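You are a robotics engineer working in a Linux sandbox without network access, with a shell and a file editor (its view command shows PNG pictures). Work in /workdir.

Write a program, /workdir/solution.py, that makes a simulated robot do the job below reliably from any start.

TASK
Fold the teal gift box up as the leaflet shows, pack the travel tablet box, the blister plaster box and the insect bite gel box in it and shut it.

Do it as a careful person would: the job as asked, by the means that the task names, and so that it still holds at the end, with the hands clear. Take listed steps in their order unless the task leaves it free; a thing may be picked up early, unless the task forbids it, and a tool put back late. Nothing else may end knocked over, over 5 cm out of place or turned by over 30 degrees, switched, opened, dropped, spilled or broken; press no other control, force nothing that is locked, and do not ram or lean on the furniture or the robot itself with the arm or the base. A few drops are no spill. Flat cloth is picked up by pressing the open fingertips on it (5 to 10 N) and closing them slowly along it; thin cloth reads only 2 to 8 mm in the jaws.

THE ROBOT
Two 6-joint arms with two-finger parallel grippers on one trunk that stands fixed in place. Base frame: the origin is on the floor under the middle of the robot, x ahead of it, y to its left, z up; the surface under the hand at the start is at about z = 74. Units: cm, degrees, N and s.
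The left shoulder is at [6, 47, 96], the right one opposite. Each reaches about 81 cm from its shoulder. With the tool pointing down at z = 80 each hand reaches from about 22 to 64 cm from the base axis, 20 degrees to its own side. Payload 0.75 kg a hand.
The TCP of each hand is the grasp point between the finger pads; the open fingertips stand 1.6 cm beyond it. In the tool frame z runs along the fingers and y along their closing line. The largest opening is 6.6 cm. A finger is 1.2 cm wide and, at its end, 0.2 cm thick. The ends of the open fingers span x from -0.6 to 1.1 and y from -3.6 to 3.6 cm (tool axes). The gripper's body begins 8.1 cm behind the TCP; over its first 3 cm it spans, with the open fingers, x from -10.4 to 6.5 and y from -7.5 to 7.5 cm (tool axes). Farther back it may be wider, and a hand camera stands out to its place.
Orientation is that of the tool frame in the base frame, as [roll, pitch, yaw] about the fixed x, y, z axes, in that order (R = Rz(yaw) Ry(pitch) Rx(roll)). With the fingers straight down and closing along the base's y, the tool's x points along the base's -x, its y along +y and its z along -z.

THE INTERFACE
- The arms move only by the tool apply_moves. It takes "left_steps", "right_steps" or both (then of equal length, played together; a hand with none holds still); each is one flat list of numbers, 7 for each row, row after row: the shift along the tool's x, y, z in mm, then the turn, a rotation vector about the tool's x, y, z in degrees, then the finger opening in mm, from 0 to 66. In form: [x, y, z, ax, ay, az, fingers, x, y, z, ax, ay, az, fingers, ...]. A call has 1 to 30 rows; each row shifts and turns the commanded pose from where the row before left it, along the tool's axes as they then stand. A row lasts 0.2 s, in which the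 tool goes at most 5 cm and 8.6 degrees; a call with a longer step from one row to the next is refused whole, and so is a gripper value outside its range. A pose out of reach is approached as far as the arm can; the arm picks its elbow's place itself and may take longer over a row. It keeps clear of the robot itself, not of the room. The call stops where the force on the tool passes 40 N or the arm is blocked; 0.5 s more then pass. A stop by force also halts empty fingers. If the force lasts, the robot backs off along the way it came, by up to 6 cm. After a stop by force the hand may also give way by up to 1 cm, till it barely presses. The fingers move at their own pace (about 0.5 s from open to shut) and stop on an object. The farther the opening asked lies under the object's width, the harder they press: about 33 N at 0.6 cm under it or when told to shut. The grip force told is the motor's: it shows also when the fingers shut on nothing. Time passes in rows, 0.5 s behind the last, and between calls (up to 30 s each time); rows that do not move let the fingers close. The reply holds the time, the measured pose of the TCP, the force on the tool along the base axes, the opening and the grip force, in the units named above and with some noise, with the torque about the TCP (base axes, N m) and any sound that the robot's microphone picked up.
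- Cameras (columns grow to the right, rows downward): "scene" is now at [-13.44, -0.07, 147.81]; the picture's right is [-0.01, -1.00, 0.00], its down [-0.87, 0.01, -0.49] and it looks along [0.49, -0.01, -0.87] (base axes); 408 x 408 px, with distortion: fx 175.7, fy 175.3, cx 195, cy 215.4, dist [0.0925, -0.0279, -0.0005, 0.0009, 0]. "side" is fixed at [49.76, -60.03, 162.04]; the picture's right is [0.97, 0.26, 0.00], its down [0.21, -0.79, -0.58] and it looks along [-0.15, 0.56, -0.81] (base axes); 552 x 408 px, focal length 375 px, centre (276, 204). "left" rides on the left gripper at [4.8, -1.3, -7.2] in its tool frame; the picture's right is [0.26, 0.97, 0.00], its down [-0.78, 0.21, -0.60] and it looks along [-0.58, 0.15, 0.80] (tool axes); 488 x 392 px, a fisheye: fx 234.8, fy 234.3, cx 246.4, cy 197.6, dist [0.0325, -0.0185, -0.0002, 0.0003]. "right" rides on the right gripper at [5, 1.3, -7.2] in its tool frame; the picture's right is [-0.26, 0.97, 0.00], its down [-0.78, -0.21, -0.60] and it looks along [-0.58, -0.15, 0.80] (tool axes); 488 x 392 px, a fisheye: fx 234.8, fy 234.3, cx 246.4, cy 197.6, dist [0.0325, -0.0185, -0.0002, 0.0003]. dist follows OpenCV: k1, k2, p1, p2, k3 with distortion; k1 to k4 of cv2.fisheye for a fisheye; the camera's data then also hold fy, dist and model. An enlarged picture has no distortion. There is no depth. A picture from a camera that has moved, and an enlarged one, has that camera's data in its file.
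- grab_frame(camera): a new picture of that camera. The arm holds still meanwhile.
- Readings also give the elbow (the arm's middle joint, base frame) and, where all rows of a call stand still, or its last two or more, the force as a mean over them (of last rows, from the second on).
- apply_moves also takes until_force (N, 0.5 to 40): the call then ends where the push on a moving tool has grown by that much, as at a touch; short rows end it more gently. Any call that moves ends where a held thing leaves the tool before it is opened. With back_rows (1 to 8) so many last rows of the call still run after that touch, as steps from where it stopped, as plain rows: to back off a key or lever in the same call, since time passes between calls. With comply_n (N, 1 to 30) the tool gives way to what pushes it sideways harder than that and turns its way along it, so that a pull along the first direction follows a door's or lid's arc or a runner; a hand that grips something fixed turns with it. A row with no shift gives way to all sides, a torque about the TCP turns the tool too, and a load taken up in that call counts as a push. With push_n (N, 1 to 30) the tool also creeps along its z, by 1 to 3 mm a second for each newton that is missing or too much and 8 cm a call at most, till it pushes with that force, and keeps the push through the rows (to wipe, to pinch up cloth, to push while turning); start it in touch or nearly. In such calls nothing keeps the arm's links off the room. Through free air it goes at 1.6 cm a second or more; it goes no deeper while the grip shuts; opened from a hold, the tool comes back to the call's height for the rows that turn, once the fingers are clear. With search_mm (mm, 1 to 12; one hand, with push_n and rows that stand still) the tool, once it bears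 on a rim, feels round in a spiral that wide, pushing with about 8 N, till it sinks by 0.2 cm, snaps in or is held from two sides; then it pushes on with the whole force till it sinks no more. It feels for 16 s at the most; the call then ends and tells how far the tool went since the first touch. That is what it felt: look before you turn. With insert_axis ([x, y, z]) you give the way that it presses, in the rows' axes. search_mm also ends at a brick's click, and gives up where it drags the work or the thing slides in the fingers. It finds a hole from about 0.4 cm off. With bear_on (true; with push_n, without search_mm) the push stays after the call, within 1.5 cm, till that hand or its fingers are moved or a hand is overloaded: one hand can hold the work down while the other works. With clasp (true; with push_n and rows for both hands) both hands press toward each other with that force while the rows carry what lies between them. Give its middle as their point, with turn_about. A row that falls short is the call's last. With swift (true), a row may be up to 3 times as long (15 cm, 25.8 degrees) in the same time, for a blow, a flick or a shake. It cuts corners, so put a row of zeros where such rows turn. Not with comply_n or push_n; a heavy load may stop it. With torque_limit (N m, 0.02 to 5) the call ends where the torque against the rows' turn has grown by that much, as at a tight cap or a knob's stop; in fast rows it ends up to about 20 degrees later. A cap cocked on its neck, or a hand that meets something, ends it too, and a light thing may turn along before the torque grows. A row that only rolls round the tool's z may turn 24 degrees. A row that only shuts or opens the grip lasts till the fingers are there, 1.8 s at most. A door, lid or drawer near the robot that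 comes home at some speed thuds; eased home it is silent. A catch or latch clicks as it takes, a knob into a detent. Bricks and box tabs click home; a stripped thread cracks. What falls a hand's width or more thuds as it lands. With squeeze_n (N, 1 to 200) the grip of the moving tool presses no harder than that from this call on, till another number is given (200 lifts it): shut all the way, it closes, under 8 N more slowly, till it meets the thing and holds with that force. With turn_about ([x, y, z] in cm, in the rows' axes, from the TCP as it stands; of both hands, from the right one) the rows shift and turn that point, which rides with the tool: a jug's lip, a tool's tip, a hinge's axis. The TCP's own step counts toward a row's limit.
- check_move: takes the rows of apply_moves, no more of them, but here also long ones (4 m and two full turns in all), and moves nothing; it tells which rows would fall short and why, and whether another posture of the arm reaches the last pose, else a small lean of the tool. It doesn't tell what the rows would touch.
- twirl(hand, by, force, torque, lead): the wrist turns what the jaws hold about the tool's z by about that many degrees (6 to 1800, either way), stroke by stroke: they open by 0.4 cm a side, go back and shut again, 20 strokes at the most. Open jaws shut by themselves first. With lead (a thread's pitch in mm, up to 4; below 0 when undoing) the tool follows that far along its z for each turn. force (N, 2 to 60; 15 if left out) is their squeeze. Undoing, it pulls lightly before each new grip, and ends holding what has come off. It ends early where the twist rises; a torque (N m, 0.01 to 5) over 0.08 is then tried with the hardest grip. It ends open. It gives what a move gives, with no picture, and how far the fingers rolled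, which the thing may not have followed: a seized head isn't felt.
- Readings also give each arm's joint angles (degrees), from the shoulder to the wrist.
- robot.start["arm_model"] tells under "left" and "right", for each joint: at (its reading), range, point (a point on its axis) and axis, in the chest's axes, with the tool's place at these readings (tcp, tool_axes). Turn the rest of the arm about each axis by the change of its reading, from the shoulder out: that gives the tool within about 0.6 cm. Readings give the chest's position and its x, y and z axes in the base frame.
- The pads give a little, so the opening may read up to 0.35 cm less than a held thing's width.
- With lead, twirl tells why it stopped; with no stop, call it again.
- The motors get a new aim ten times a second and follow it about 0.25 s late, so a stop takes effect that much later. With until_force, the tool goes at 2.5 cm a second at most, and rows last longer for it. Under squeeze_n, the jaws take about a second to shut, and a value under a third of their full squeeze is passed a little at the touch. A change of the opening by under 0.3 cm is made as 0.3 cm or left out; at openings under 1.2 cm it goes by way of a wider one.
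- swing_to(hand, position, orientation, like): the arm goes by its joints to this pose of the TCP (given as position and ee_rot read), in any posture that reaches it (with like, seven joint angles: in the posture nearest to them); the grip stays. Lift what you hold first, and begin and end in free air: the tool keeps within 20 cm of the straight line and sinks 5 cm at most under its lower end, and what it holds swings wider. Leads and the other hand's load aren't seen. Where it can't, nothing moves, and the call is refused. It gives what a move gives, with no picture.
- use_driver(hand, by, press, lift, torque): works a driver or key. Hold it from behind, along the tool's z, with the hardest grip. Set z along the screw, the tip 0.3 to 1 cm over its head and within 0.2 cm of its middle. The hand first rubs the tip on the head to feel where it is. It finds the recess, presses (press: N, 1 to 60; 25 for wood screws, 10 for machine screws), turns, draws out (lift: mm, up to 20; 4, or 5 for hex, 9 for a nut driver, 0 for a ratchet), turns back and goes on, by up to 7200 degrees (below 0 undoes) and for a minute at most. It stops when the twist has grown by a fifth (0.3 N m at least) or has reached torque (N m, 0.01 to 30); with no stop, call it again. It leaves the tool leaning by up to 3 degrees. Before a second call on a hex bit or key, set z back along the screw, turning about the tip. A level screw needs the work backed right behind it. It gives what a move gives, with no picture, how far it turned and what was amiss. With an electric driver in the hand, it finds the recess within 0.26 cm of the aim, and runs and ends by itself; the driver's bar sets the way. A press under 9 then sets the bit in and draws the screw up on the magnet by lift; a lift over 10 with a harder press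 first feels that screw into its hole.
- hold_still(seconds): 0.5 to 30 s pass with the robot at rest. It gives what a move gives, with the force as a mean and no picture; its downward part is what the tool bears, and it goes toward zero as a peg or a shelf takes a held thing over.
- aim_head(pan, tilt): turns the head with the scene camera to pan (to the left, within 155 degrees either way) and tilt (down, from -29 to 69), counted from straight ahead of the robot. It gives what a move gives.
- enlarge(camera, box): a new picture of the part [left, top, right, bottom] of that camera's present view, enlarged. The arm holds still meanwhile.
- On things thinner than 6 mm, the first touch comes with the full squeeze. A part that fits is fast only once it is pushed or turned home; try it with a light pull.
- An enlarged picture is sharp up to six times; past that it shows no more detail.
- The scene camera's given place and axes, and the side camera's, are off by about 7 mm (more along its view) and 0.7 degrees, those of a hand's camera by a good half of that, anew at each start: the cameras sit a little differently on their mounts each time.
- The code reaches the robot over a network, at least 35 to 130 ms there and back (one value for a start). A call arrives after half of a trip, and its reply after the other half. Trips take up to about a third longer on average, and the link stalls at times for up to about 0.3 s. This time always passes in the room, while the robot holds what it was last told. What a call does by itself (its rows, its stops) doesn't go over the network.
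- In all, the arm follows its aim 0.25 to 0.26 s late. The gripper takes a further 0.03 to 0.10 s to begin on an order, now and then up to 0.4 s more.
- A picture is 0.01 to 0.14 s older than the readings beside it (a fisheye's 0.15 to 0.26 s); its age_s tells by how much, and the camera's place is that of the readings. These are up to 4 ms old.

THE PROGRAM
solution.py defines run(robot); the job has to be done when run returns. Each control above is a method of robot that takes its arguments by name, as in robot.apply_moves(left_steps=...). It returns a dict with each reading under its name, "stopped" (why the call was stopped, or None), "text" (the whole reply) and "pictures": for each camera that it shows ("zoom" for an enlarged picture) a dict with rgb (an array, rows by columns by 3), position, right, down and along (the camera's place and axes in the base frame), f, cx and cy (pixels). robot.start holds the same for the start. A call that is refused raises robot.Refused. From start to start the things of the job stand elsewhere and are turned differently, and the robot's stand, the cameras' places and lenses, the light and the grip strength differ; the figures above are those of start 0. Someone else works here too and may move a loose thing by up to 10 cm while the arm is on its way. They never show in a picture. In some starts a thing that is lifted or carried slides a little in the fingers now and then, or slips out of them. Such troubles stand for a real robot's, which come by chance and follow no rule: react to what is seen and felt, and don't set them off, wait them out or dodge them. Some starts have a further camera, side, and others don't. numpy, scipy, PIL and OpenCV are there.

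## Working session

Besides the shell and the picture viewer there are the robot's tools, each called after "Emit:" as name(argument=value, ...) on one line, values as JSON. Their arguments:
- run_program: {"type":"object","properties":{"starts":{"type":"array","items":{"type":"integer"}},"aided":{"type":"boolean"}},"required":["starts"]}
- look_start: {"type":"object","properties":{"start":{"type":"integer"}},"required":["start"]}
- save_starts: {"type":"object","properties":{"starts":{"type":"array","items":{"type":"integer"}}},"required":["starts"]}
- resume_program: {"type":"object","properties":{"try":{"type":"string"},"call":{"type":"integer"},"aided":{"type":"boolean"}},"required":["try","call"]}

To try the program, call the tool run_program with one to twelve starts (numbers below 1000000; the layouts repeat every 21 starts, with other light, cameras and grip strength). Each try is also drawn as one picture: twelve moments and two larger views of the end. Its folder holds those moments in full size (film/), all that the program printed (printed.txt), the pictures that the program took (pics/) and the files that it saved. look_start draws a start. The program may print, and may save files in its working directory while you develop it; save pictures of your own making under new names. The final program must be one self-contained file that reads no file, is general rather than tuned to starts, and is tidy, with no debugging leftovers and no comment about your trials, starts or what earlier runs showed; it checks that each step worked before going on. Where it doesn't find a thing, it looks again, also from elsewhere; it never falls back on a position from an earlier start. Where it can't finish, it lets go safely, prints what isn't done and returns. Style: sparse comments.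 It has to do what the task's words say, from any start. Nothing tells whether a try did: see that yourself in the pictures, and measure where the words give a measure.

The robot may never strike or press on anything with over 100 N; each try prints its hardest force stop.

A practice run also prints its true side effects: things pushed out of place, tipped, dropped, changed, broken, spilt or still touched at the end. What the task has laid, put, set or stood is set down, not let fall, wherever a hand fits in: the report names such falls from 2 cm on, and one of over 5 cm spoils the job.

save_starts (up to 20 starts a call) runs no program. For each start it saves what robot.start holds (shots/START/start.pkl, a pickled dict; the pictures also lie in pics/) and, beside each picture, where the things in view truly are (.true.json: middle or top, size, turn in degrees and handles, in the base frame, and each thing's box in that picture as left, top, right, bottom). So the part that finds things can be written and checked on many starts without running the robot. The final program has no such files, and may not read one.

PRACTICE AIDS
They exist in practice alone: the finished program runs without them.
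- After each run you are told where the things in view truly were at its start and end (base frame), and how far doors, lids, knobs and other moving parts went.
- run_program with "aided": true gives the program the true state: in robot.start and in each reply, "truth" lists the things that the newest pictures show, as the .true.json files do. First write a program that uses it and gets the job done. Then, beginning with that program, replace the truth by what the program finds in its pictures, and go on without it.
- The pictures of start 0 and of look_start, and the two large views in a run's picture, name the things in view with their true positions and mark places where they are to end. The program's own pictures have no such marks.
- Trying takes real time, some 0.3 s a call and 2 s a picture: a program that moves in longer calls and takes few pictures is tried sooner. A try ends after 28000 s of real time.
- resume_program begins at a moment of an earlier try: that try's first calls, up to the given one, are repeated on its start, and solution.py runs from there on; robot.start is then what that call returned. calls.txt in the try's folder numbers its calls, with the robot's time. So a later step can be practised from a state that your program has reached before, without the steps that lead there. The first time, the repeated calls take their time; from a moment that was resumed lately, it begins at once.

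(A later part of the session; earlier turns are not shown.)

```bash
cd /workdir; cat dev/d_pack.py dev/e_job.py dev/e2.py dev/x_dbg.py dev/x_eyes.py
```

```text
# ---------------------------------------------------------------- moves on the cartons

LEAN = 22


def gripping(point, axis, lean, width):
    """Jaws across a carton that lies along that axis, the hand leaning back toward the axis."""
    return Pose(point + Z * (0.55 + 0.49 * abs(sin(lean))), tool_frame(-Z * cos(lean) - axis * sin(lean), axis), width)


def graspable(arm, point, axis, lean):
    pose = gripping(point, axis, lean, 6.6)
    return arm.reaches(pose, 3) and arm.reaches(pose.moved(7 * Z), 3)


class Packer:
    """The moves that shift the cartons."""

    def nearer_arm(self, carton):
        return min(self.rig.arms.values(), key=lambda a: np.linalg.norm(a.shoulder - carton.c))

    def grasp(self, arm, carton, leans):
        axes = sorted((carton.axis, -carton.axis), key=lambda a: a @ (carton.c - arm.shoulder))
        return next(((a, lean) for lean in leans for a in axes if graspable(arm, carton.c, a, lean)), None)

    def draw_in(self, arm, carton):
        """Slides a carton to an easier reach with a fingertip on its top."""
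        top = carton.c + Z * carton.size[2]
        way = (arm.shoulder - top) * [1, 1, 0]
        way *= np.clip(np.linalg.norm(way) - 52, -8, 12) / np.linalg.norm(way)
        poses = track(arm, [top + t * way for t in np.linspace(0, 1, 4)])
        if not poses:
            raise Failed('the %s is out of reach' % carton.name)
        self.hover(arm, poses[0].moved(width=6.6), 8)
        self.confirm_carton(arm, carton)
        self.rub({arm: poses}, 7)

    def pick(self, arm, carton, axis, lean):
        rig = self.rig
        self.hover(arm, gripping(carton.c, axis, lean, 6.6), 8)
        self.confirm_carton(arm, carton)
        pose = gripping(carton.c, carton.axis * np.sign(carton.axis @ axis), lean, 6.6)
        rig.go(arm, pose.moved(2.5 * Z), learn=True)
        rig.settle(arm)
        rig.go(arm, pose, step=0.6, learn=True)
        for _ in range(5):
            before = arm.width
            rig.go(arm, *[pose.moved(width=0)] * 3, step=0.5, squeeze_n=10)
            if before - arm.width < 0.1:
                break
        self.note('picked w=%s g=%s' % (arm.width, arm.grip), arm)
        self.check_grip(arm, carton)
        self.carrying = arm, pose

    def check_grip(self, arm, carton):
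        if not 1.2 < arm.width < carton.size[1] + 0.4:
            self.carrying = None
            raise Stopped('the %s is not in the jaws' % carton.name)

    def set_down(self, arm, pose):
        rig, pose = self.rig, pose.moved(width=0)
        rig.go(arm, pose, pose.moved(force=-2 * Z), step=0.6)
        self.note('put', arm)
        self.carrying = None
        loose = pose.moved(width=arm.width + 0.7)
        rig.go(arm, loose, loose, loose, loose.moved(2.5 * Z), step=0.6, squeeze_n=200)

    def put(self, arm, carton, point, axis, lean, height):
        rig, pose = self.rig, gripping(point, axis, lean, 0)
        self.hover(arm, pose, height)
        self.check_grip(arm, carton)
        rig.go(arm, pose.moved(2.5 * Z), learn=True)
        rig.settle(arm)
        self.check_grip(arm, carton)
        carton.c, carton.axis = point, axis
        self.set_down(arm, pose)

    def spread(self, arm, axis):
        """Opens the jaws between two cartons to make room for the third."""
        pose = gripping(self.box.at(0, 0.3, CARD), axis, LEAN, 0)
        wide = pose.moved(width=4.5)
        self.rig.go(arm, arm.aim.moved(width=0), pose.moved(2.5 * Z), learn=True)
        self.rig.go(arm, pose, wide, wide, wide, wide.moved(width=3.5), wide.moved(2.5 * Z, width=3.5), step=0.5)
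# ---------------------------------------------------------------- the job

SIDES = [('side', s) for s in (-1, 1)] + [('ear', s, e) for s in (-1, 1) for e in (-1, 1)]
FRONT = ['front', 'top', 'inner']
LID = ['back', 'lid', 'flap', ('wing', -1), ('wing', 1), 'tilt']


def beyond(outline, points):
    return min(-cv2.pointPolygonTest(outline, p[:2].tolist(), True) for p in points)


class Job(Folder, Packer, Eyes, Debug):
    def __init__(self, robot):
        self.rig = Rig(robot)
        self.cartons = [Carton('travel tablet box', (8.5, 4.0, 1.8), -93),
                        Carton('blister plaster box', (9.0, 4.2, 1.7), -46),
                        Carton('insect bite gel box', (10.0, 3.0, 2.0), 131)]
        self.head_shift, self.head_turn = np.zeros(3), np.eye(3)
        self.holder = self.carrying = None
        self.free = []

    def until(self, done, step, what, tries=5, look=None):
        """Repeats a step until a fresh look shows that it has worked."""
        for _ in range(tries):
            if done():
                return
            try:
                step()
                self.park(*self.idle())
            except Failed as trouble:
                self.note('STOP %s' % trouble)
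                self.back_off()
            (look or self.look)()
        if not done():
            raise Failed(what)

    def idle(self):
        return [a for a in self.rig.arms.values() if a is not self.holder]

    def back_off(self):
        """After a broken-off move: sets down what is carried, lets go and takes the free hands away."""
        if self.holder and not self.holder.aim.force.any():
            self.holder = None
        for attempt in range(4):
            try:
                if self.carrying and not attempt:
                    self.hover(*self.carrying, 8)
                    self.set_down(*self.carrying)
                self.carrying = None
                for arm in self.idle():
                    if arm.aim is not arm.park:
                        arm.aim = arm.pose().moved(width=min(arm.width + 1.2, 6.6))
                        self.rig.go(arm, arm.aim, arm.aim, arm.aim.moved(-1.5 * attempt * arm.aim.R[:, 2]), squeeze_n=200)
                return self.park(*self.idle())
            except Failed as trouble:
                self.note('STOP again %s' % trouble)
        raise Failed('getting the hands clear')

    def station(self, y):
        x = np.clip(self.table.edge + 8.9, 42, 44.5)
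        return vec(x, self.box.flip * (y + np.sign(y) * 0.45 * (x - 42)), TABLE)

    def askew(self):
        return wrap(90 + 90 * self.box.flip - self.box.yaw)

    def secure(self, arm, v, lean, y):
        """Has that hand hold the base down, at the place on the table where the next folds are made."""
        if self.holder is not arm:
            self.release()
            self.hold(arm, v, lean)
            self.holder = arm
        if np.linalg.norm(self.box.c - self.station(y)) > 2:
            self.slide(arm, self.station(y))
            self.look()
        if arm is self.back:
            self.square(self.front, -11, self.angle('front'))
        else:
            self.square(self.back, 19, self.angle('back'))

    def square(self, arm, v, raised=0):
        if abs(self.askew()) > 5 and raised < 12:
            self.swivel(arm, v, self.askew())
            self.look()

    def release(self):
        if self.holder:
            self.holder = None
            self.park(*self.idle())
            self.look()

    def zone(self):
        """The part of the table that the blank and the hands sweep."""
        box = self.box
        goals = [box.placed(self.station(y), 90 + 90 * box.flip) for y in (-7, 3)]
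        points = [b.at(u, v, 0) for b, m in zip([box] + goals, (0, 0.5, 4.5))
                  for u in (-13.5 - m / 2, 13.5 + m / 2) for v in (-18 - m, 31 + m)]
        return cv2.convexHull(np.float32(points)[:, :2].copy())

    def free_spot(self, arm, carton, lean):
        others, zone = [c.c for c in self.cartons if c is not carton], self.zone()
        spots = sorted((vec(x, y, TABLE) for x in range(30, 66, 2) for y in range(-60, 61, 2)),
                       key=lambda p: np.linalg.norm(p - carton.c))
        for spot in spots:
            if (self.table.bears(spot, 7) and beyond(zone, carton.corners(spot, X)) > 2
                    and all(np.linalg.norm(spot - p) > 11.5 for p in others) and graspable(arm, spot, -X, lean)
                    and all(graspable(arm, spot + d, -X, LEAN) for d in (2 * X, -3 * X))):
                return spot
        raise Failed('there is no free place for the %s' % carton.name)

    def set_aside(self, carton):
        arm = self.nearer_arm(carton)
        grasp = self.grasp(arm, carton, (LEAN, 12, 2, 32))
        if not grasp:
            return self.draw_in(arm, carton)
        spot = self.free_spot(arm, carton, grasp[1])
        self.pick(arm, carton, *grasp)
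        self.put(arm, carton, spot, -X, grasp[1], 4.5)

    def make_room(self):
        def out_of_way(carton):
            return beyond(self.zone(), carton.corners()) > 0.5 and self.grasp(self.nearer_arm(carton), carton, [LEAN])

        for carton in self.cartons:
            self.find(carton)
        for carton in self.cartons:
            self.until(lambda: out_of_way(carton), lambda: self.set_aside(carton), 'moving the %s aside' % carton.name,
                       look=lambda: self.find(carton))

    def centre_blank(self):
        goal = self.box.placed(self.station(-7), 90 + 90 * self.box.flip)
        self.until(lambda: np.linalg.norm(self.box.c - goal.c) < 1.5 and abs(self.askew()) < 3,
                   lambda: self.drag(goal), 'centring the blank', 8)

    def angle(self, *hinge):
        return self.box.angles[hinge if len(hinge) > 1 else hinge[0]]

    def bend(self, hinge, crease, length, top, width):
        """One step of bending a panel: a flat one is prised up, one that stands up is pushed over."""
        if self.angle(hinge) < 7:
            self.prise(self.back, crease, length, 35 if hinge in FAR else 42)
        else:
            self.push(self.back, crease, length, self.angle(hinge), top, width)

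    def fold_sides(self):
        def fold(side):
            self.secure(self.front, -1.8, 42, -7)
            self.bend(('side', side), self.side_crease(side, 8.65, 3.6, 28 if side < 0 else 16), 4.8, 151, 6)

        self.free = SIDES
        for side in (-1, 1):
            self.until(lambda: self.angle('side', side) > 82, lambda: fold(side), 'folding a side up', 8,
                       lambda: self.look_over(('side', side)))

    def fold_ears(self):
        def fold(side, end):
            if end > 0:
                self.secure(self.front, -1.8, 42, -7)
            else:
                self.secure(self.back, 4, 42, 3)
            self.sweep_ear(self.back if end > 0 else self.front, side, end)

        for end in (1, -1):
            for side in (-1, 1):
                self.until(lambda: self.angle('ear', side, end) > 82, lambda: fold(side, end), 'folding an ear in')

    def fold_front(self):
        def fold():
            self.secure(self.back, 4, 42, 3)
            if self.angle('front') + self.angle('top') + self.angle('inner') < 8:
                return self.prise(self.front, self.front_crease(-13.15), 4.5, 42)
            for side in (-1, 1):
                if self.angle('side', side) < 80:
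                    self.nudge(self.front, side)
            if self.roll_front(self.front):
                self.box = self.box.bent({'front': 90, 'top': 82, 'inner': 98})

        def rolled():
            return self.angle('front') > 82 and self.angle('top') + self.angle('inner') > 160

        self.free = SIDES + FRONT
        self.until(rolled, fold, 'rolling the front wall into its slots', 8)
        self.box = self.box.bent({'front': 90, 'top': 82, 'inner': 98, ('side', -1): 89.5, ('side', 1): 89.5})

    def lid_raised(self):
        return self.angle('back') + self.angle('lid') > 19

    def fold_back(self):
        def fold():
            self.secure(self.front, 1, 28, 3)
            if self.angle('flap') < 11:
                return self.prise(self.back, self.back_crease(26.77), 3.9, 52)
            self.swing_back(self.back, 87, 36)
            self.let_go(self.back)

        self.free = LID
        self.until(self.lid_raised, fold, 'folding the back wall up', 7)

    def fold_lid(self):
        def pin():
            if not self.pinned or self.holder is None:
                self.pinned = False
                self.secure(self.front, 1, 28, 3)
                self.lay_back(self.back)
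                self.hold_lid(self.front)
                self.pinned = True
                self.park(self.back)
                self.look()
            self.square(self.back, 24.5)

        def wing(side):
            pin()
            self.bend(('wing', side), self.side_crease(side, 8.2, 21.5, 24 if side < 0 else 12), 4.1, 170, 4)

        def flap():
            pin()
            self.bend('flap', self.back_crease(26.77), 3.9, 100, 3)

        self.pinned = False
        for side in (-1, 1):
            self.until(lambda: self.angle('wing', side) > 86, lambda: wing(side), 'bending a wing', 8,
                       lambda: self.look_over(('wing', side)))
        self.until(lambda: self.angle('flap') > 38, flap, 'bending the flap')
        if self.holder:
            self.rig.go(self.front, self.front.aim.moved(force=0 * Z),
                        self.front.aim.moved(self.box.dir(0, -2, 6), force=0 * Z), step=0.6)
        self.release()
        self.mark('bent')
        self.until(self.lid_raised, self.raise_lid, 'raising the lid again')

    def raise_lid(self):
        self.anchor(self.front)
        self.swing_back(self.back, 80, 33)
        self.let_go(self.back)

    def inside(self, carton):
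        return np.all(np.abs((carton.corners() - self.box.at(0, 0.3, 0)) @ self.box.A)[:, :2] < (8, 7))

    def pack(self):
        def pack(carton, u):
            arm = self.nearer_arm(carton)
            grasp = self.grasp(arm, carton, [LEAN])
            if not grasp:
                return self.set_aside(carton)
            axis = self.box.dir(0, 1 if arm is self.back else -1, 0)
            self.pick(arm, carton, *grasp)
            self.put(arm, carton, self.box.at(u, 0.3, CARD), axis, LEAN, 19 if arm is self.back else 8)
            if u < 0:
                self.spread(arm, axis)
            self.clear(arm, height=19)

        def look(carton):
            self.look()
            self.find(carton)

        for carton, u in zip(self.cartons, (3.3, -3.3, 0)):
            self.find(carton)
            self.until(lambda: self.inside(carton), lambda: pack(carton, u), 'packing the ' + carton.name,
                       look=lambda: look(carton))

    def shut(self):
        def lower():
            self.anchor(self.front)
            self.lower_lid()
            self.tuck_flap()

        self.until(lambda: self.angle('back') + self.angle('lid') > 168, lower, 'tucking the lid in', 1)
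        self.press_rim()
        self.park(self.front)
        self.look()
def taus(job, arm):
    p, _, axes, P = arm.nominal.links(arm.q); J = np.hstack([np.cross(axes, p - P) / 100, axes])
    return -J @ np.r_[job.rig.last[arm.name + '_contact_force'], job.rig.last[arm.name + '_torque']]
def show(job, tag, crease):
    arm = job.back; w = arm.nominal.load(arm.q); t = taus(job, arm)
    print(tag, 'tau', t[1:5].round(1), 'cmd', ((arm.command - arm.q) / SAG + w)[1:5].round(1), 'ff', (w - arm.nominal.load(arm.q, arm.aim.force))[1:5].round(1),
          'F', arm.force.round(), tips(job, arm, crease), angles(job.rig).get('lw'))
def run(robot):
    job = load('062_start0/fold_back', robot); rig, arm = job.rig, job.back
    job.secure(job.front, 1, 28, 3); job.lay_back(job.back); job.hold_lid(job.front); job.park(job.back); job.look(); job.mark('pinned')
    print('== t', arm.trim)
    c = job.side_crease(-1, 2, 21.5, 24)
    job.approach(arm, c.pose((-1.5, 0.4), 0, 5.8, -1), height=3); print('weight', arm.nominal.load(arm.q))
    for N in (0, 16, 26, 36):
        z = 0.35 if N else 0.9
        rig.go(arm, c.pose((-1.5, z), 1, 5.8, -1, (0, -N)), step=0.5)
        for t in (8, 16, 4):
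            rig.go(arm, *[c.pose((-1.5, z), t, 5.8, -1, (0, -N))] * 3, step=0.6); show(job, f'N{N} t{t}', c)
        rig.go(arm, *[c.pose((1.47, z), 0, w, 0, (0, -N)) for w in (5.8, 5.8, 5, 5, 5, 5)], step=0.6); show(job, f'N{N} cl', c)
        rig.go(arm, c.pose((-1.5, 1), 1, 5.8, -1), step=0.5)
# ---- debugging helpers
import pickle, os, traceback
np.set_printoptions(precision=2, suppress=True, linewidth=200)
SHORT = {'back wall':'BW','lid':'LID','left back ear':'lbe','right back ear':'rbe','left front ear':'lfe','right front ear':'rfe','left lid wing':'lw','right lid wing':'rw','left side':'LS','right side':'RS','inner wall':'IW','wall top':'WT','front wall':'FW','lid flap':'FL'}
SNAPS = []
real_print = print
def print(*a):
    with open('log.txt', 'a') as f: real_print(*a, file=f)
def truth(rig):
    return {t['name']: t for t in rig.last.get('truth') or []}
def true_box(rig):
    T = truth(rig); b = T['teal gift box']; c = np.array(b['centre']); c[2] = TABLE
    return c, b['yaw']
def fine_box(rig):
    c, yaw = fine_box0(rig); e = getattr(rig, 'err0', (0 * Z, 0)); return c - e[0], yaw - e[1]
def fine_box0(rig):
    T = truth(rig); c, yaw = true_box(rig)
    spots = {'right side': (8.65, 0), 'left side': (-8.65, 0), 'front wall': (0, -7.65), 'back wall': (0, 7.65)}
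    A = angles(rig)
    if abs(A.get('FW', 9)) < 2: spots['wall top'] = (0, -12.45)
    if abs(A.get('BW', 9)) < 2: spots['lid'] = (0, 12.45)
    if abs(A.get('BW', 9)) < 2 and abs(A.get('LID', 9)) < 2: spots['lid flap'] = (0, 26.77)
    P = [((0, 0), c[:2])] + [(p, T['teal gift box ' + n]['pivot'][:2]) for n, p in spots.items() if 'teal gift box ' + n in T]
    a, b = (np.array([complex(*x[i]) for x in P]) for i in (0, 1))
    if len(P) < 3: return c, yaw
    r = ((b - b.mean()) * np.conj(a - a.mean())).sum(); r /= abs(r); m = b.mean() - r * a.mean()
    return vec(m.real, m.imag, TABLE), np.degrees(np.angle(r))
def angles(rig):
    return {SHORT[n[14:]]: t['now'] for n, t in truth(rig).items() if 'now' in t}
def say(rig, tag, *arms, only=None):
    T = truth(rig); b = T.get('teal gift box')
    s = ' '.join(f'{k}={v:.0f}' for k, v in sorted(angles(rig).items()) if abs(v) > 0.7 and (only is None or k in only))
    e = ' '.join(f'{a.name[0]}err={a.pose().tip - a.aim.tip} F={a.force.round()} w={a.width}' for a in arms)
    snd = [l for l in rig.last['text'].split('\n') if 'sound' in l or 'click' in l or 'hear' in l]
    print(f"{tag:8s}", (*b['centre'], b['yaw'], b['tilt']) if b else '', s, e, *snd)
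def snap(rig, tag, point, half=14, camera='side'):
    pics = rig.robot.start['pictures'] if not hasattr(rig, 'pics0') else rig.pics0
    v = View(pics[camera]); uv = v.project(np.array([point]))[0]
    r = half * v.pic['f'] / np.linalg.norm(point - v.p); h, w = v.rgb.shape[:2]
    box = [int(max(0, uv[0] - r * w / h)), int(max(0, uv[1] - r)), int(min(w, uv[0] + r * w / h)), int(min(h, uv[1] + r))]
    keep(tag, rig.take(rig.robot.enlarge(camera=camera, box=box))['pictures']['zoom']['rgb'])
def keep(tag, rgb):
    im = cv2.resize(np.ascontiguousarray(rgb[..., ::-1]).astype(np.uint8), (400, 320), interpolation=cv2.INTER_AREA)
    im = (255 * (im / 255.) ** 0.8).astype(np.uint8)
    cv2.putText(im, tag, (4, 16), 0, 0.55, (0, 0, 255), 2); SNAPS.append(im)
    for s in range((len(SNAPS) - 1) // 12, (len(SNAPS) - 1) // 12 + 1):
        ims = SNAPS[s * 12:s * 12 + 12]; ims = ims + [im * 0] * (-len(ims) % 4)
        cv2.imwrite(f'sheet{s}.png', np.vstack([np.hstack(ims[i:i + 4]) for i in range(0, len(ims), 4)]))
class Counter:
    def __init__(s, robot): s.r = robot; s.n = 0; s.start = robot.start; s.Refused = robot.Refused
    def __getattr__(s, k):
        f = getattr(s.r, k)
        def g(**a):
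            out = f(**a); s.n += 1; return out
        return g
def save(name, job):
    rb = job.rig.robot; job.rig.robot = None; job.rig.pics0 = getattr(job.rig, 'pics0', rb.start['pictures'])
    import copyreg
    def plain(o):
        if isinstance(o, dict): return {k: plain(v) for k, v in o.items()}
        if isinstance(o, list): return [plain(v) for v in o]
        if type(o).__name__ in ('Job', 'Rig', 'Arm', 'Chain', 'Pose', 'Box', 'Carton', 'View', 'Table'):
            if id(o) in seen: return ('__ref__', id(o))
            seen.add(id(o)); return ('__obj__', type(o).__name__, id(o), plain(o.__dict__))
        return o
    seen = set(); pickle.dump((plain(job), rb.n), open(name + '.pkl', 'wb')); job.rig.robot = rb
    print('CHECKPOINT', name, 'call', rb.n)
def load(path, robot):
    objs = {}
    def build(o):
        if isinstance(o, dict): return {k: build(v) for k, v in o.items()}
        if isinstance(o, list): return [build(v) for v in o]
        if isinstance(o, tuple) and len(o) and isinstance(o[0], str) and o[0] == '__ref__': return objs[o[1]]
        if isinstance(o, tuple) and len(o) and isinstance(o[0], str) and o[0] == '__obj__':
            x = objs[o[2]] = object.__new__(globals()[o[1]]); x.__dict__.update(build(o[3])); return x
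        return o
    d, n = pickle.load(open('/workdir/runs/' + path + '.pkl', 'rb')); job = build(d)
    job.rig.robot = Counter(robot); job.rig.robot.n = n; job.rig.take(robot.start)
    return job
def tips(job, arm, crease):
    b = Box(*fine_box(job.rig)); p = arm.pose(); A = b.A @ job.box.A.T; o = A @ crease.out; y = p.R[:, 1] * np.sign(p.R[:, 1] @ o) * (p.width / 2 + 0.07)
    low = p.R[:, 0] * 0.49 * -np.sign(p.R[2, 0]); r = []
    for s in (-1, 1):
        q = p.tip + low + s * y - (b.c + A @ (crease.origin - job.box.c)); r.append(f'({q @ o:.2f},{q[2]:.2f})')
    return ''.join(r) + f' w={p.width} g={job.rig.last[arm.name + "_gripper_force"]:.0f}'
def brief(job, tag, arm=None, crease=None):
    rig = job.rig; now = angles(rig); old = getattr(job, 'old', {}); job.old = {**old, **now}
    s = ' '.join(f'{k}={v:.0f}' for k, v in sorted(now.items()) if abs(v - old.get(k, 0)) > 0.6)
    if 'teal gift box' in truth(rig):
        c, yaw = fine_box(rig); d = job.box.A.T @ (c - job.box.c); t = truth(rig)['teal gift box']['tilt']
        s += f' box[{d[0]:.1f} {d[1]:.1f} {wrap(yaw - job.box.yaw):.1f}]' + (f' tilt {t}' if t else '')
        s = re.sub(r' box\[-?0.[012] -?0.[012] -?0.\d\]', '', s)
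        if crease: s += ' ' + tips(job, arm, crease)
    if arm: s += f' F={arm.force.round().astype(int)}' + ('' if crease else f' e={job.box.A.T @ (arm.pose().tip - arm.aim.tip)}')
    snd = [l for l in rig.last['text'].split('\n') if 'sound' in l or 'click' in l or 'hear' in l]
    print(f'{tag:8s}', s, *snd)
NAME={'front':'FW','top':'WT','inner':'IW','back':'BW','lid':'LID','flap':'FL','tilt':'T'}
def nm(h): return NAME.get(h) or h[0][0]+''.join('-+'[x>0] for x in h[1:])
class Debug:
    def note(s, tag, *a): brief(s, tag, *a)
    def mark(s, name): save(name, s)
    def seen(s, picture, box):
        rig = s.rig; s.shots = getattr(s, 'shots', 0) + 1; T = truth(rig); tr = true_angles(rig, box.flip)
        pickle.dump(dict(pic=picture.view.pic, p=picture.view.p, R=picture.view.R, colour=s.table.colour, free=s.free, prior=(s.box.c, s.box.yaw, s.box.angles), got=(box.c, box.yaw, box.angles), true=tr, truth=T), open(f'look{s.shots:02d}.pkl', 'wb'))
        o = ' '.join(f'{nm(h)}={box.angles[h]:.0f}' + (f'/{tr[h]:.0f}' if h in tr and abs(tr[h] - box.angles[h]) > 2 else '') for h in HINGES
                     if abs(box.angles[h] - s.box.angles[h]) > 3 or abs(tr.get(h, box.angles[h]) - box.angles[h]) > 4)
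        if 'teal gift box' in T:
            c, yaw = fine_box(rig); d = box.A.T @ (c - box.c)
            if np.abs(d).max() > 0.25 or abs(wrap(yaw - box.yaw)) > 0.8: o += f' ERR[{d[0]:.1f} {d[1]:.1f} {wrap(yaw - box.yaw):.1f}]'
        d = box.A.T @ (box.c - s.box.c)
        if np.abs(d).max() > 0.3 or abs(wrap(box.yaw - s.box.yaw)) > 1: o += f' mv[{d[0]:.1f} {d[1]:.1f} {wrap(box.yaw - s.box.yaw):.1f}]'
        f = picture.fault(box); print(f'look{s.shots}', o, f'fault {f:.3f}' if f > 0.003 else '')
    def calibrated(s, shift, turn, shots, tips):
        if 'teal gift box' in truth(s.rig):
            c, yaw = fine_box0(s.rig); s.rig.err0 = c - s.box.c, wrap(yaw - s.box.yaw); print('err0', *s.rig.err0)
        print('cal', shift, round(turn, 2), [len(x) for x in shots.values()], [len(x) for x in tips.values()], s.head_shift, rotvec(s.head_turn), 'edge', s.table.edge, s.table.ends)
def true_angles(rig, flip):
    A = angles(rig); out = {}
    for k, n in (('FW', 'front'), ('WT', 'top'), ('IW', 'inner'), ('BW', 'back'), ('LID', 'lid'), ('FL', 'flap')):
        if k in A: out[n] = A[k]
    for l, side in (('l', -flip), ('r', flip)):
        for k, n in ((l.upper() + 'S', ('side', side)), (l + 'fe', ('ear', side, -1)), (l + 'be', ('ear', side, 1)), (l + 'w', ('wing', side))):
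            if k in A: out[n] = A[k]
    return out
STEPS = ['setup', 'make_room', 'centre_blank', 'fold_sides', 'fold_ears', 'fold_front', 'fold_back', 'fold_lid', 'pack', 'shut']
def run_from(job, first, last='shut'):
    try:
        for name in STEPS[STEPS.index(first):STEPS.index(last) + 1]:
            print('==', name); getattr(job, name)(); job.mark(name)
    except Exception:
        print(traceback.format_exc()); real_print(name, traceback.format_exc().split('\n')[-2])
    real_print({nm(k): round(v) for k, v in job.box.angles.items()}, 'calls', job.rig.robot.n)
def resume(run, name, robot):
    import glob
    def gap(f):
        a, b = pickle.load(open(f, 'rb'))[0][3]['rig'][3]['last'], robot.start
        if 'zoom' in b['pictures']:
            a, b = a['pictures'].get('zoom'), b['pictures']['zoom']
            return 999 if a is None or a['rgb'].shape != b['rgb'].shape else np.abs(a['rgb'] * 1.0 - b['rgb']).mean()
        return 999 if 't' not in a else np.abs(np.subtract(a['left_position'], b['left_position'])).sum() + abs(a['t'] - b['t'])
    f = min(glob.glob(f'/workdir/runs/{run}_start*/{name}.pkl'), key=gap); real_print('from', f[14:], round(gap(f), 2))
    return load(f[14:-4], robot)
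```

```bash
cd /workdir; cat dev/c_eyes.py dev/c_fit.py; cat dev/ed.py dev/fake.py lg.sh
```

```text
# ---------------------------------------------------------------- looking

SURVEY = [(0, 10, 16, 0, 15, 0), (-6, 8, 10, 15, 0, -60), (2, 6, 9, 0, 35, -100), (2, 2, 10, 20, 40, -40),
          (-4, 0, 9, 10, 25, 50), (0, 8, 12, -5, 10, 90)]


def within_reach(arm, pose, margin):
    for _ in range(40):
        if arm.reaches(pose, margin):
            break
        pose = pose.moved(0.5 * unit((arm.shoulder - pose.tip) * [1, 1, 0]))
    return pose


class Eyes:
    """Finds the things and keeps track of them."""

    def scene(self, points=None, margin=0):
        """A picture from the head, enlarged round those points, with the camera's mounting error taken out."""
        if points is None:
            view = self.whole = View(self.rig.look('scene'))
        else:
            uv = self.whole.project(np.vstack([points + margin * d for d in (X, -X, Y, -Y)]))
            size = min(self.whole.rgb.shape[:2])
            half = np.clip(np.ptp(uv, axis=0).max() / 2, size / 12, size / 2)
            middle = np.clip((uv.min(0) + uv.max(0)) / 2, half, np.array(self.whole.rgb.shape[1::-1]) - half)
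            view = View(self.rig.enlarge('scene', np.r_[middle - half, middle + half]))
        view.p, view.R = view.p + self.head_shift, self.head_turn @ view.R
        return view

    def wrist(self, arm):
        view = View(self.rig.look(arm.name))
        (cp, cR), (p, R) = camera_in_tool(view, arm.reading), arm.true.pose(arm.q)
        view.p, view.R = p + R @ (cp + arm.mount[:3]), R @ rot(arm.mount[3:]) @ cR
        return view

    def box_view(self):
        return self.scene(np.vstack([MESH.place(self.box)[0], self.box.at(0, -12, 0), self.box.at(0, 27, 9)]), 4)

    def look_over(self, hinge):
        """To the head a far panel has the same outline upright as flat, so a hand first looks from above."""
        if hinge in FAR:
            (u, _), (_, v) = PANELS[hinge][2][0], np.mean(PANELS[hinge][2], 0)
            self.hover(self.back, self.side_crease(-1, -u, v + 3, 15).pose((0, 12), 0, 6.6, 0), 12)
            view, (R, p) = self.wrist(self.back), self.box.bent({hinge: 0}).frames()[hinge]
            rgb = view.sample(view.rgb, grid(u - np.linspace(2.4, 3.6, 6), v + np.linspace(-1.5, 4, 20), 0) @ R.T + p)
            teal = is_teal(rgb)
            self.note('flat %d of %d' % (teal.sum(), (teal | (rgb.max(-1) > 70)).sum()))
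            self.box = self.box.bent({hinge: 10 if teal.sum() > 0.5 * (teal | (rgb.max(-1) > 70)).sum() else 85})
            self.park(self.back)
        self.look()

    def look(self):
        """Finds the box anew, with the angles of the creases that are free to move."""
        for attempt in range(5):
            picture = Silhouette(self.box_view(), self.table)
            box = picture.fit(self.box, self.free)
            if picture.fault(box) > 0.005:
                other = picture.fit(picture.search(self.box, self.box.yaw + np.arange(-15, 16, 5)), self.free)
                box = min(box, other, key=lambda b: picture.cost(b, self.box))
            self.seen(picture, box)
            if picture.fault(box) < 0.04 * (attempt + 1):
                moved, self.box = np.linalg.norm(box.c - self.box.c), box
                if moved < 4:
                    return
                continue
            if attempt:
                self.holder = None
                self.park(*self.rig.arms.values(), shift=vec(-3, 0, 3) * (attempt - 1))
            self.box = Silhouette(self.scene(), self.table).search(self.box, self.box.yaw + np.arange(-180, 180, 5))
        raise Failed('finding the gift box')

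    def confirm(self, limit=0.35):
        old = self.box
        self.look()
        if np.linalg.norm(old.c - self.box.c) > limit or abs(wrap(old.yaw - self.box.yaw)) > 4 * limit:
            raise Stopped('the box has moved')

    def overviews(self):
        """Pictures of the table from one place after another."""
        yield self.scene(), self.table.colour
        if 'side' in self.rig.cameras:
            yield View(self.rig.look('side')), None
        for arm in self.rig.arms.values():
            for x, y in ((38, 38), (48, 28), (40, 10)):
                pose = Pose(vec(x, y * np.sign(arm.shoulder[1]), TABLE + 24), arm.park.R, 6.6)
                self.rig.travel((arm, within_reach(arm, pose, 3)))
                yield self.wrist(arm), None
            self.park(arm)

    def find(self, carton):
        def close_up():
            return fit_carton(self.scene(carton.corners(), 9), carton, carton.c, 16, self.table, self.table.colour)

        if carton.c is not None and close_up():
            return
        for view, colour in self.overviews():
            if fit_carton(view, carton, vec(50, 0), 80, self.table, colour):
                self.park(*self.rig.arms.values())
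                close_up()
                return
        raise Failed('finding the ' + carton.name)

    def confirm_carton(self, arm, carton):
        old = carton.c
        if not fit_carton(self.wrist(arm), carton, old, 12, self.table) or np.linalg.norm(old - carton.c) > 2:
            raise Stopped('the %s has moved' % carton.name)

    def survey(self, arm):
        """Pictures of the blank from that hand, each with the camera pose that it shows."""
        side, shots, tips, mount = np.sign(arm.shoulder[1]), [], [], None
        for dx, dy, height, tilt_x, tilt_y, turn in SURVEY:
            down = vec(np.tan(np.radians(tilt_x)), -side * np.tan(np.radians(tilt_y)), -1)
            pose = Pose(self.box.at(0, 4, height) + [dx, side * (dy + 3), 0], tool_frame(down, rot(Z * turn * side) @ -X), 6.6)
            self.rig.travel((arm, within_reach(arm, pose, 3)))
            view = View(self.rig.look(arm.name))
            camera = camera_in_tool(view, arm.reading)
            tips += [(*ray, camera) for ray in fingertip_rays(view, arm.reading, arm.width)]
            found = fit_flat(view, self.box, 45, (1.5, 3))
            if found:
                shots.append((arm.q, camera, *found))
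        self.park(arm)
        return shots, tips

    def setup(self):
        """Finds the table and the blank, and measures the errors of the arms and the head against the blank."""
        rig = self.rig
        self.table = Table(View(rig.last['pictures']['scene']))
        for arm, end in zip(rig.arms.values(), self.table.ends[::-1]):
            y = np.sign(arm.shoulder[1]) * np.clip(abs(end) - 8, 33, 43)
            arm.park = Pose(vec(36, y, TABLE + 22), tool_frame(-Z, -X), 6.6)
            rig.swing(arm, arm.park)
        self.table = Table(self.scene())
        self.box = Silhouette(self.whole, self.table).search(Box((45, 0), 0), range(0, 360, 5))
        self.look()
        shots, tips = {}, {}
        for arm in rig.arms.values():
            def survey():
                shots[arm], tips[arm] = [], []
                found = self.survey(arm)
                self.confirm()
                shots[arm], tips[arm] = found

            self.until(lambda: len(shots.get(arm, ())) >= 4, survey, 'measuring the %s arm' % arm.name, look=lambda: None)
        view = self.box_view()
        seen = Silhouette(view, self.table).fit(self.box, [])
        shift, turn = calibrate(shots, tips, seen.c)
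        self.box = seen.placed(seen.c + shift, seen.yaw + turn)
        found = fit_flat(view, self.box, 30, (0.7, 0.6))
        if not found:
            raise Failed('measuring the head camera')
        self.head_shift, self.head_turn = found[0] - view.p, found[1] @ view.R.T
        self.table = Table(self.scene())
        self.front, self.back = list(rig.arms.values())[::self.box.flip]
        self.calibrated(shift, turn, shots, tips)
        self.look()
# ---------------------------------------------------------------- fitting the box to a picture

class Mesh:
    """The blank's faces and short pieces of its cut edges."""

    def __init__(self):
        corners, owner, self.faces, cuts, normals, self.cut_owner = [], [], [], [], [], []
        for i, (_, _, outline, uncut) in enumerate(PANELS.values()):
            line = np.array([(u, v, 0) for u, v in outline], float)
            for z in (-CARD / 2, CARD / 2):
                self.faces.append(slice(len(corners), len(corners) + len(line)))
                corners += list(line + Z * z)
                owner += [i] * len(line)
            for k, (a, b) in enumerate(zip(line, line[1:])):
                out = unit(np.cross(b - a, Z))
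                stops = np.linspace(a, b, int(np.linalg.norm(b - a) / 1.6) + 2)
                for p, q in zip(stops, stops[1:]) if k not in uncut else ():
                    cuts.append([p - Z * CARD / 2, q - Z * CARD / 2, q + Z * CARD / 2, p + Z * CARD / 2])
                    normals.append(out * np.sign(out @ (a - line.mean(0))))
                    self.cut_owner.append(i)
        self.first_cut, self.normals = len(corners), np.array(normals)
        self.points = np.vstack([corners, np.reshape(cuts, (-1, 3))])
        self.owner = np.r_[owner, np.repeat(self.cut_owner, 4)]
        self.bounds = np.array([(np.min(p[2], 0), np.max(p[2], 0)) for p in PANELS.values()])

    def place(self, box):
        R, p = (np.array(a) for a in zip(*box.frames().values()))
        return np.einsum('nij,nj->ni', R[self.owner], self.points) + p[self.owner], R, p

    def visible(self, box, eye):
        """Which pieces of cut edge face the eye with no panel in between."""
        points, R, p = self.place(box)
        middles = points[self.first_cut:].reshape(-1, 4, 3).mean(1)
        facing = (np.einsum('nij,nj->ni', R[self.cut_owner], self.normals) * (eye - middles)).sum(1) > 0
        start = np.einsum('pji,pnj->pni', R, middles - p[:, None])
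        way = np.einsum('pji,nj->pni', R, unit(eye - middles))
        gap = -start[..., 2] / (way[..., 2] + 1e-9)
        hit = (start + gap[..., None] * way)[..., :2]
        inside = ((hit > self.bounds[:, None, 0]) & (hit < self.bounds[:, None, 1])).all(-1)
        return facing & ~(inside & (gap > 0.05)).any(0)


MESH = Mesh()
FAR = [('side', -1), ('wing', -1)]
SCANS = ([[{('side', s): a} for a in range(0, 115, 7)] for s in (-1, 1)]
         + [[{'front': a, 'top': b * share, 'inner': b * (1 - share)} for a in range(0, 91, 15)
             for b in range(0, 181, 20) for share in (0.1, 0.45)]]
         + [[{'back': a, 'lid': b} for a in range(0, 91, 10) for b in range(0, 91, 10)]]
         + [[{('ear', s, e): a} for a in range(-60, 121, 10)] for s in (-1, 1) for e in (-1, 1)]
         + [[{h: a} for a in range(-10, 121, 10)] for h in ('flap', ('wing', -1), ('wing', 1))])


def tealness(rgb):
    return (rgb[..., 1] - rgb[..., 0]) / (rgb.sum(-1) + 30)


class Silhouette:
    """Compares the teal in a picture with a drawing of the box; what the dark arms cover is left out."""

    def __init__(self, view, table):
        self.view = view
        teal = np.clip((tealness(view.rgb) - tealness(table.colour)) / 0.12, 0, 1)
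        dark = ((view.rgb.max(2) < 0.47 * table.colour.max()) & (teal < 0.5)).astype(np.uint8)
        dark = cv2.dilate(cv2.morphologyEx(dark, cv2.MORPH_OPEN, np.ones((4, 4))), np.ones((5, 5)))
        self.clear = 1 - dark.astype(np.float32)
        self.teal = teal.astype(np.float32)
        self.bare = chroma(view.rgb, table.colour)[1] < 0.08

    def draw(self, box, visible=None):
        if visible is None:
            visible = MESH.visible(box, self.view.p)
        uv = np.int32((self.view.project(MESH.place(box)[0]).clip(-2000, 2000) * 2 + 0.5) * 16)
        height, width = self.teal.shape
        image = np.zeros((2 * height, 2 * width), np.uint8)
        for face in MESH.faces:
            cv2.fillPoly(image, [uv[face]], 255, shift=4)
        cv2.fillPoly(image, uv[MESH.first_cut:].reshape(-1, 4, 2)[visible], 40, shift=4)
        return cv2.resize(image, (width, height), interpolation=cv2.INTER_AREA).astype(np.float32) / 255

    def miss(self, box, blur, visible=None):
        error = (self.draw(box, visible) - self.teal) * self.clear
        shrink = max(1, int(blur))
        error = cv2.resize(error, None, fx=1 / shrink, fy=1 / shrink, interpolation=cv2.INTER_AREA)
        return cv2.GaussianBlur(error, (0, 0), blur / shrink).ravel() * shrink

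    def cost(self, box, prior, blur=1.0):
        return float(np.sum(self.miss(box, blur) ** 2) + np.sum(self.strain(box, prior) ** 2))

    def strain(self, box, prior):
        return np.array([0.5 * np.sqrt(abs(box.angles[h] - prior.angles[h]) + 1) for h in HINGES])

    def refine(self, box, prior, free, blurs):
        """Gauss-Newton over the pose and the free creases."""
        def made(x):
            return Box(x[:2], x[2], box.angles | dict(zip(free, x[3:])))

        x, x0 = (vec(*b.c[:2], b.yaw, *[b.angles[h] for h in free]) for b in (box, prior))
        for blur in blurs:
            steps = vec(0.1, 0.1, 0.3, *[1.5] * len(free)) * max(1, blur / 1.5)
            visible = MESH.visible(made(x), self.view.p)
            miss = self.miss(made(x), blur, visible)
            J = np.array([(self.miss(made(x + s), blur, visible) - miss) / s.sum() for s in np.diag(steps)])
            weight = np.r_[0, 0, 0, 0.125 / (np.abs(x - x0)[3:] + 1)]
            H, g = J @ J.T + np.diag(weight), J @ miss + weight * (x - x0)
            move = -np.linalg.solve(H + np.diag(0.02 * np.diag(H) + 0.02 / steps ** 2), g)
            x = min((x + k * move for k in (0, 0.5, 1, 2, 4)), key=lambda y: self.cost(made(y), prior, blur))
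        return made(x)

    def fit(self, prior, free):
        """Scans the free creases from the base outward and refines everything together, by turns."""
        box = prior
        for blurs in ((8, 5, 3, 3), (3, 2, 2, 1, 1)):
            for scan in SCANS:
                if set(scan[0]) <= set(free):
                    box = min([box] + [box.bent(angles) for angles in scan
                                       if all((a > 42) == (prior.angles[h] > 42) for h, a in angles.items() if h in FAR)],
                              key=lambda b: self.cost(b, prior, 2))
            box = self.refine(box, prior, free, blurs)
        return box

    def fault(self, box):
        """How much teal the drawing misses and how much bare table it covers, as a share of the teal that it covers."""
        drawn = self.draw(box) > 0.5
        near = cv2.dilate(drawn.astype(np.uint8), np.ones((25, 25))) > 0
        wrong = ((self.teal > 0.9) & near & ~drawn) | (self.bare & drawn)
        wrong = cv2.morphologyEx((wrong * self.clear).astype(np.uint8), cv2.MORPH_OPEN, np.ones((3, 3)))
        return (wrong.sum() + 1) / ((self.teal * self.clear)[drawn].sum() + 1)

    def search(self, box, yaws):
        """Where on the table a box of that shape covers the teal best."""
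        xs, ys, near = np.arange(-15, 110, 0.5), np.arange(-95, 95, 0.5), np.arange(-38, 38, 0.5)
        points = grid(xs, ys)
        evidence = self.view.sample((2 * self.teal - 1) * self.clear, points) * (points[..., 0] < 80)
        found = []
        for yaw in yaws:
            shape = self.view.sample(self.draw(box.placed(box.c, yaw)), grid(box.c[0] + near, box.c[1] + near))
            _, score, _, (j, i) = cv2.minMaxLoc(cv2.matchTemplate(evidence, shape, cv2.TM_CCORR))
            found.append((score, xs[i] + 38, ys[j] + 38, yaw))
        _, x, y, yaw = max(found)
        return box.placed((x, y), yaw)


def chroma(rgb, table):
    """Hue, saturation and brightness against the table's colour."""
    ratio = np.log((rgb + 8) / (table + 8))
    a, b = ratio[..., 0] - ratio[..., 1], ratio[..., 2] - ratio[..., 1]
    return atan2(b, a), np.hypot(a, b), ratio.max(-1)


def fit_carton(view, carton, around, reach, table, colour=None):
    """Sets the carton to where its outline covers its own colour and no bare table or card; tells if it is there."""
    step, top = 0.1 if reach < 30 else 0.3, TABLE + carton.size[2]
    points = grid(*(c + np.arange(-reach, reach, step) for c in around[:2]), top)
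    rgb = view.sample(view.rgb, points)
    lit = (rgb.max(-1) > 0.5 * np.percentile(rgb.max(-1), 90)) & ~is_teal(rgb)
    if not lit.any():
        return False
    hue, saturation, light = chroma(rgb, np.median(rgb[lit], 0) if colour is None else colour)
    own = (np.abs(wrap(hue - carton.hue)) < 24) & (saturation > 0.11) & (saturation < 1.5) & (light > -0.55)
    own &= table.bears(np.moveaxis(points, -1, 0), 0.5) & (points[..., 0] < 78) & ~is_teal(rgb)
    size, area = int(0.9 / step), carton.size[0] * carton.size[1] / step ** 2
    strength = cv2.blur(saturation * own * (light > -0.15), (3 * size, 3 * size))
    own &= saturation > 0.55 * strength.max()
    other = ~own & (light > -0.55) & ((saturation < 0.1) | (hue < 0) | ((hue > 155) & (saturation > 0.5)))
    labels = cv2.connectedComponents(cv2.morphologyEx(own.astype(np.uint8), cv2.MORPH_CLOSE, np.ones((size, size))))[1]
    blob = (labels == labels.flat[(strength * own).argmax()]) & (labels > 0)
    if strength.max() < 0.1 or not 0.25 * area < blob.sum() < 3 * area:
        return False
    evidence = (own & blob).astype(np.float32) - other
    (y, x), sides, turn = cv2.minAreaRect(cv2.findNonZero(blob.astype(np.uint8)))

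    def place(p):
        carton.c, carton.axis = vec(p[0], p[1], TABLE), rot(Z * p[2]) @ X

    def cost(p):
        place(p)
        corners = carton.corners()[:, :2]
        feet = view.p[:2] + (corners - view.p[:2]) * (view.p[2] - top) / (view.p[2] - TABLE)
        outline = np.int32((np.vstack([corners, feet]) - points[0, 0, :2])[:, ::-1] / step * 16)
        mask = cv2.fillConvexPoly(np.zeros(own.shape, np.uint8), cv2.convexHull(outline), 1, shift=4)
        return -evidence[mask > 0].sum()

    start = vec(*(points[0, 0, :2] + step * vec(x, y)), 90 * (sides[0] > sides[1]) - turn)
    place(minimize(cost, start, method='Nelder-Mead', options=dict(
        initial_simplex=start + np.vstack([0 * Z, np.diag([0.7, 0.7, 8])]), xatol=0.03, fatol=1, maxfev=150)).x)
    return True
def sub(p, a, b, n=1):
    p='/workdir/dev/'+p+'.py'; s=open(p).read()
    assert s.count(a)>=1, ('missing', a[:70])
    assert n==0 or s.count(a)==n, ('count', s.count(a), a[:70])
    open(p,'w').write(s.replace(a,b))
def between(p, a, b, new):
    p='/workdir/dev/'+p+'.py'; s=open(p).read()
    i=s.index(a); j=s.index(b,i) if b else len(s)
    open(p,'w').write(s[:i]+new+s[j:])
def main(body):
    open('/workdir/dev/e2.py','w').write('def run(robot):\n'+''.join('    '+l+'\n' for l in body.strip().split('\n')))
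import sys,pickle
sys.path.insert(0,'/workdir')
from solution import *
class R: 
    start=pickle.load(open('/workdir/shots/0/start.pkl','rb')); Refused=Exception
def wrench(ch,q,t):
    p, _, axes, P = ch.links(q); J = np.hstack([np.cross(axes, p - P) / 100, axes]); return np.linalg.solve(J.T @ J + 1e-4 * np.eye(6), J.T @ t)
#!/bin/sh
# lg.sh run from [to]
sed -n "/== $2/,/== ${3:-XXXX}/p" /workdir/runs/$1*/log.txt | sed -e 's/ box\[-\?0.[01] -\?0.[01] -\?0.[0-3]\]//' -e 's/stopped in row/row/' -e 's/the force on the tool passed.*/40N/' | grep -v '^ *[~^]\|^CHECK\|^Trace\|^look[0-9]* *$\|^    ' | cut -c1-170
```

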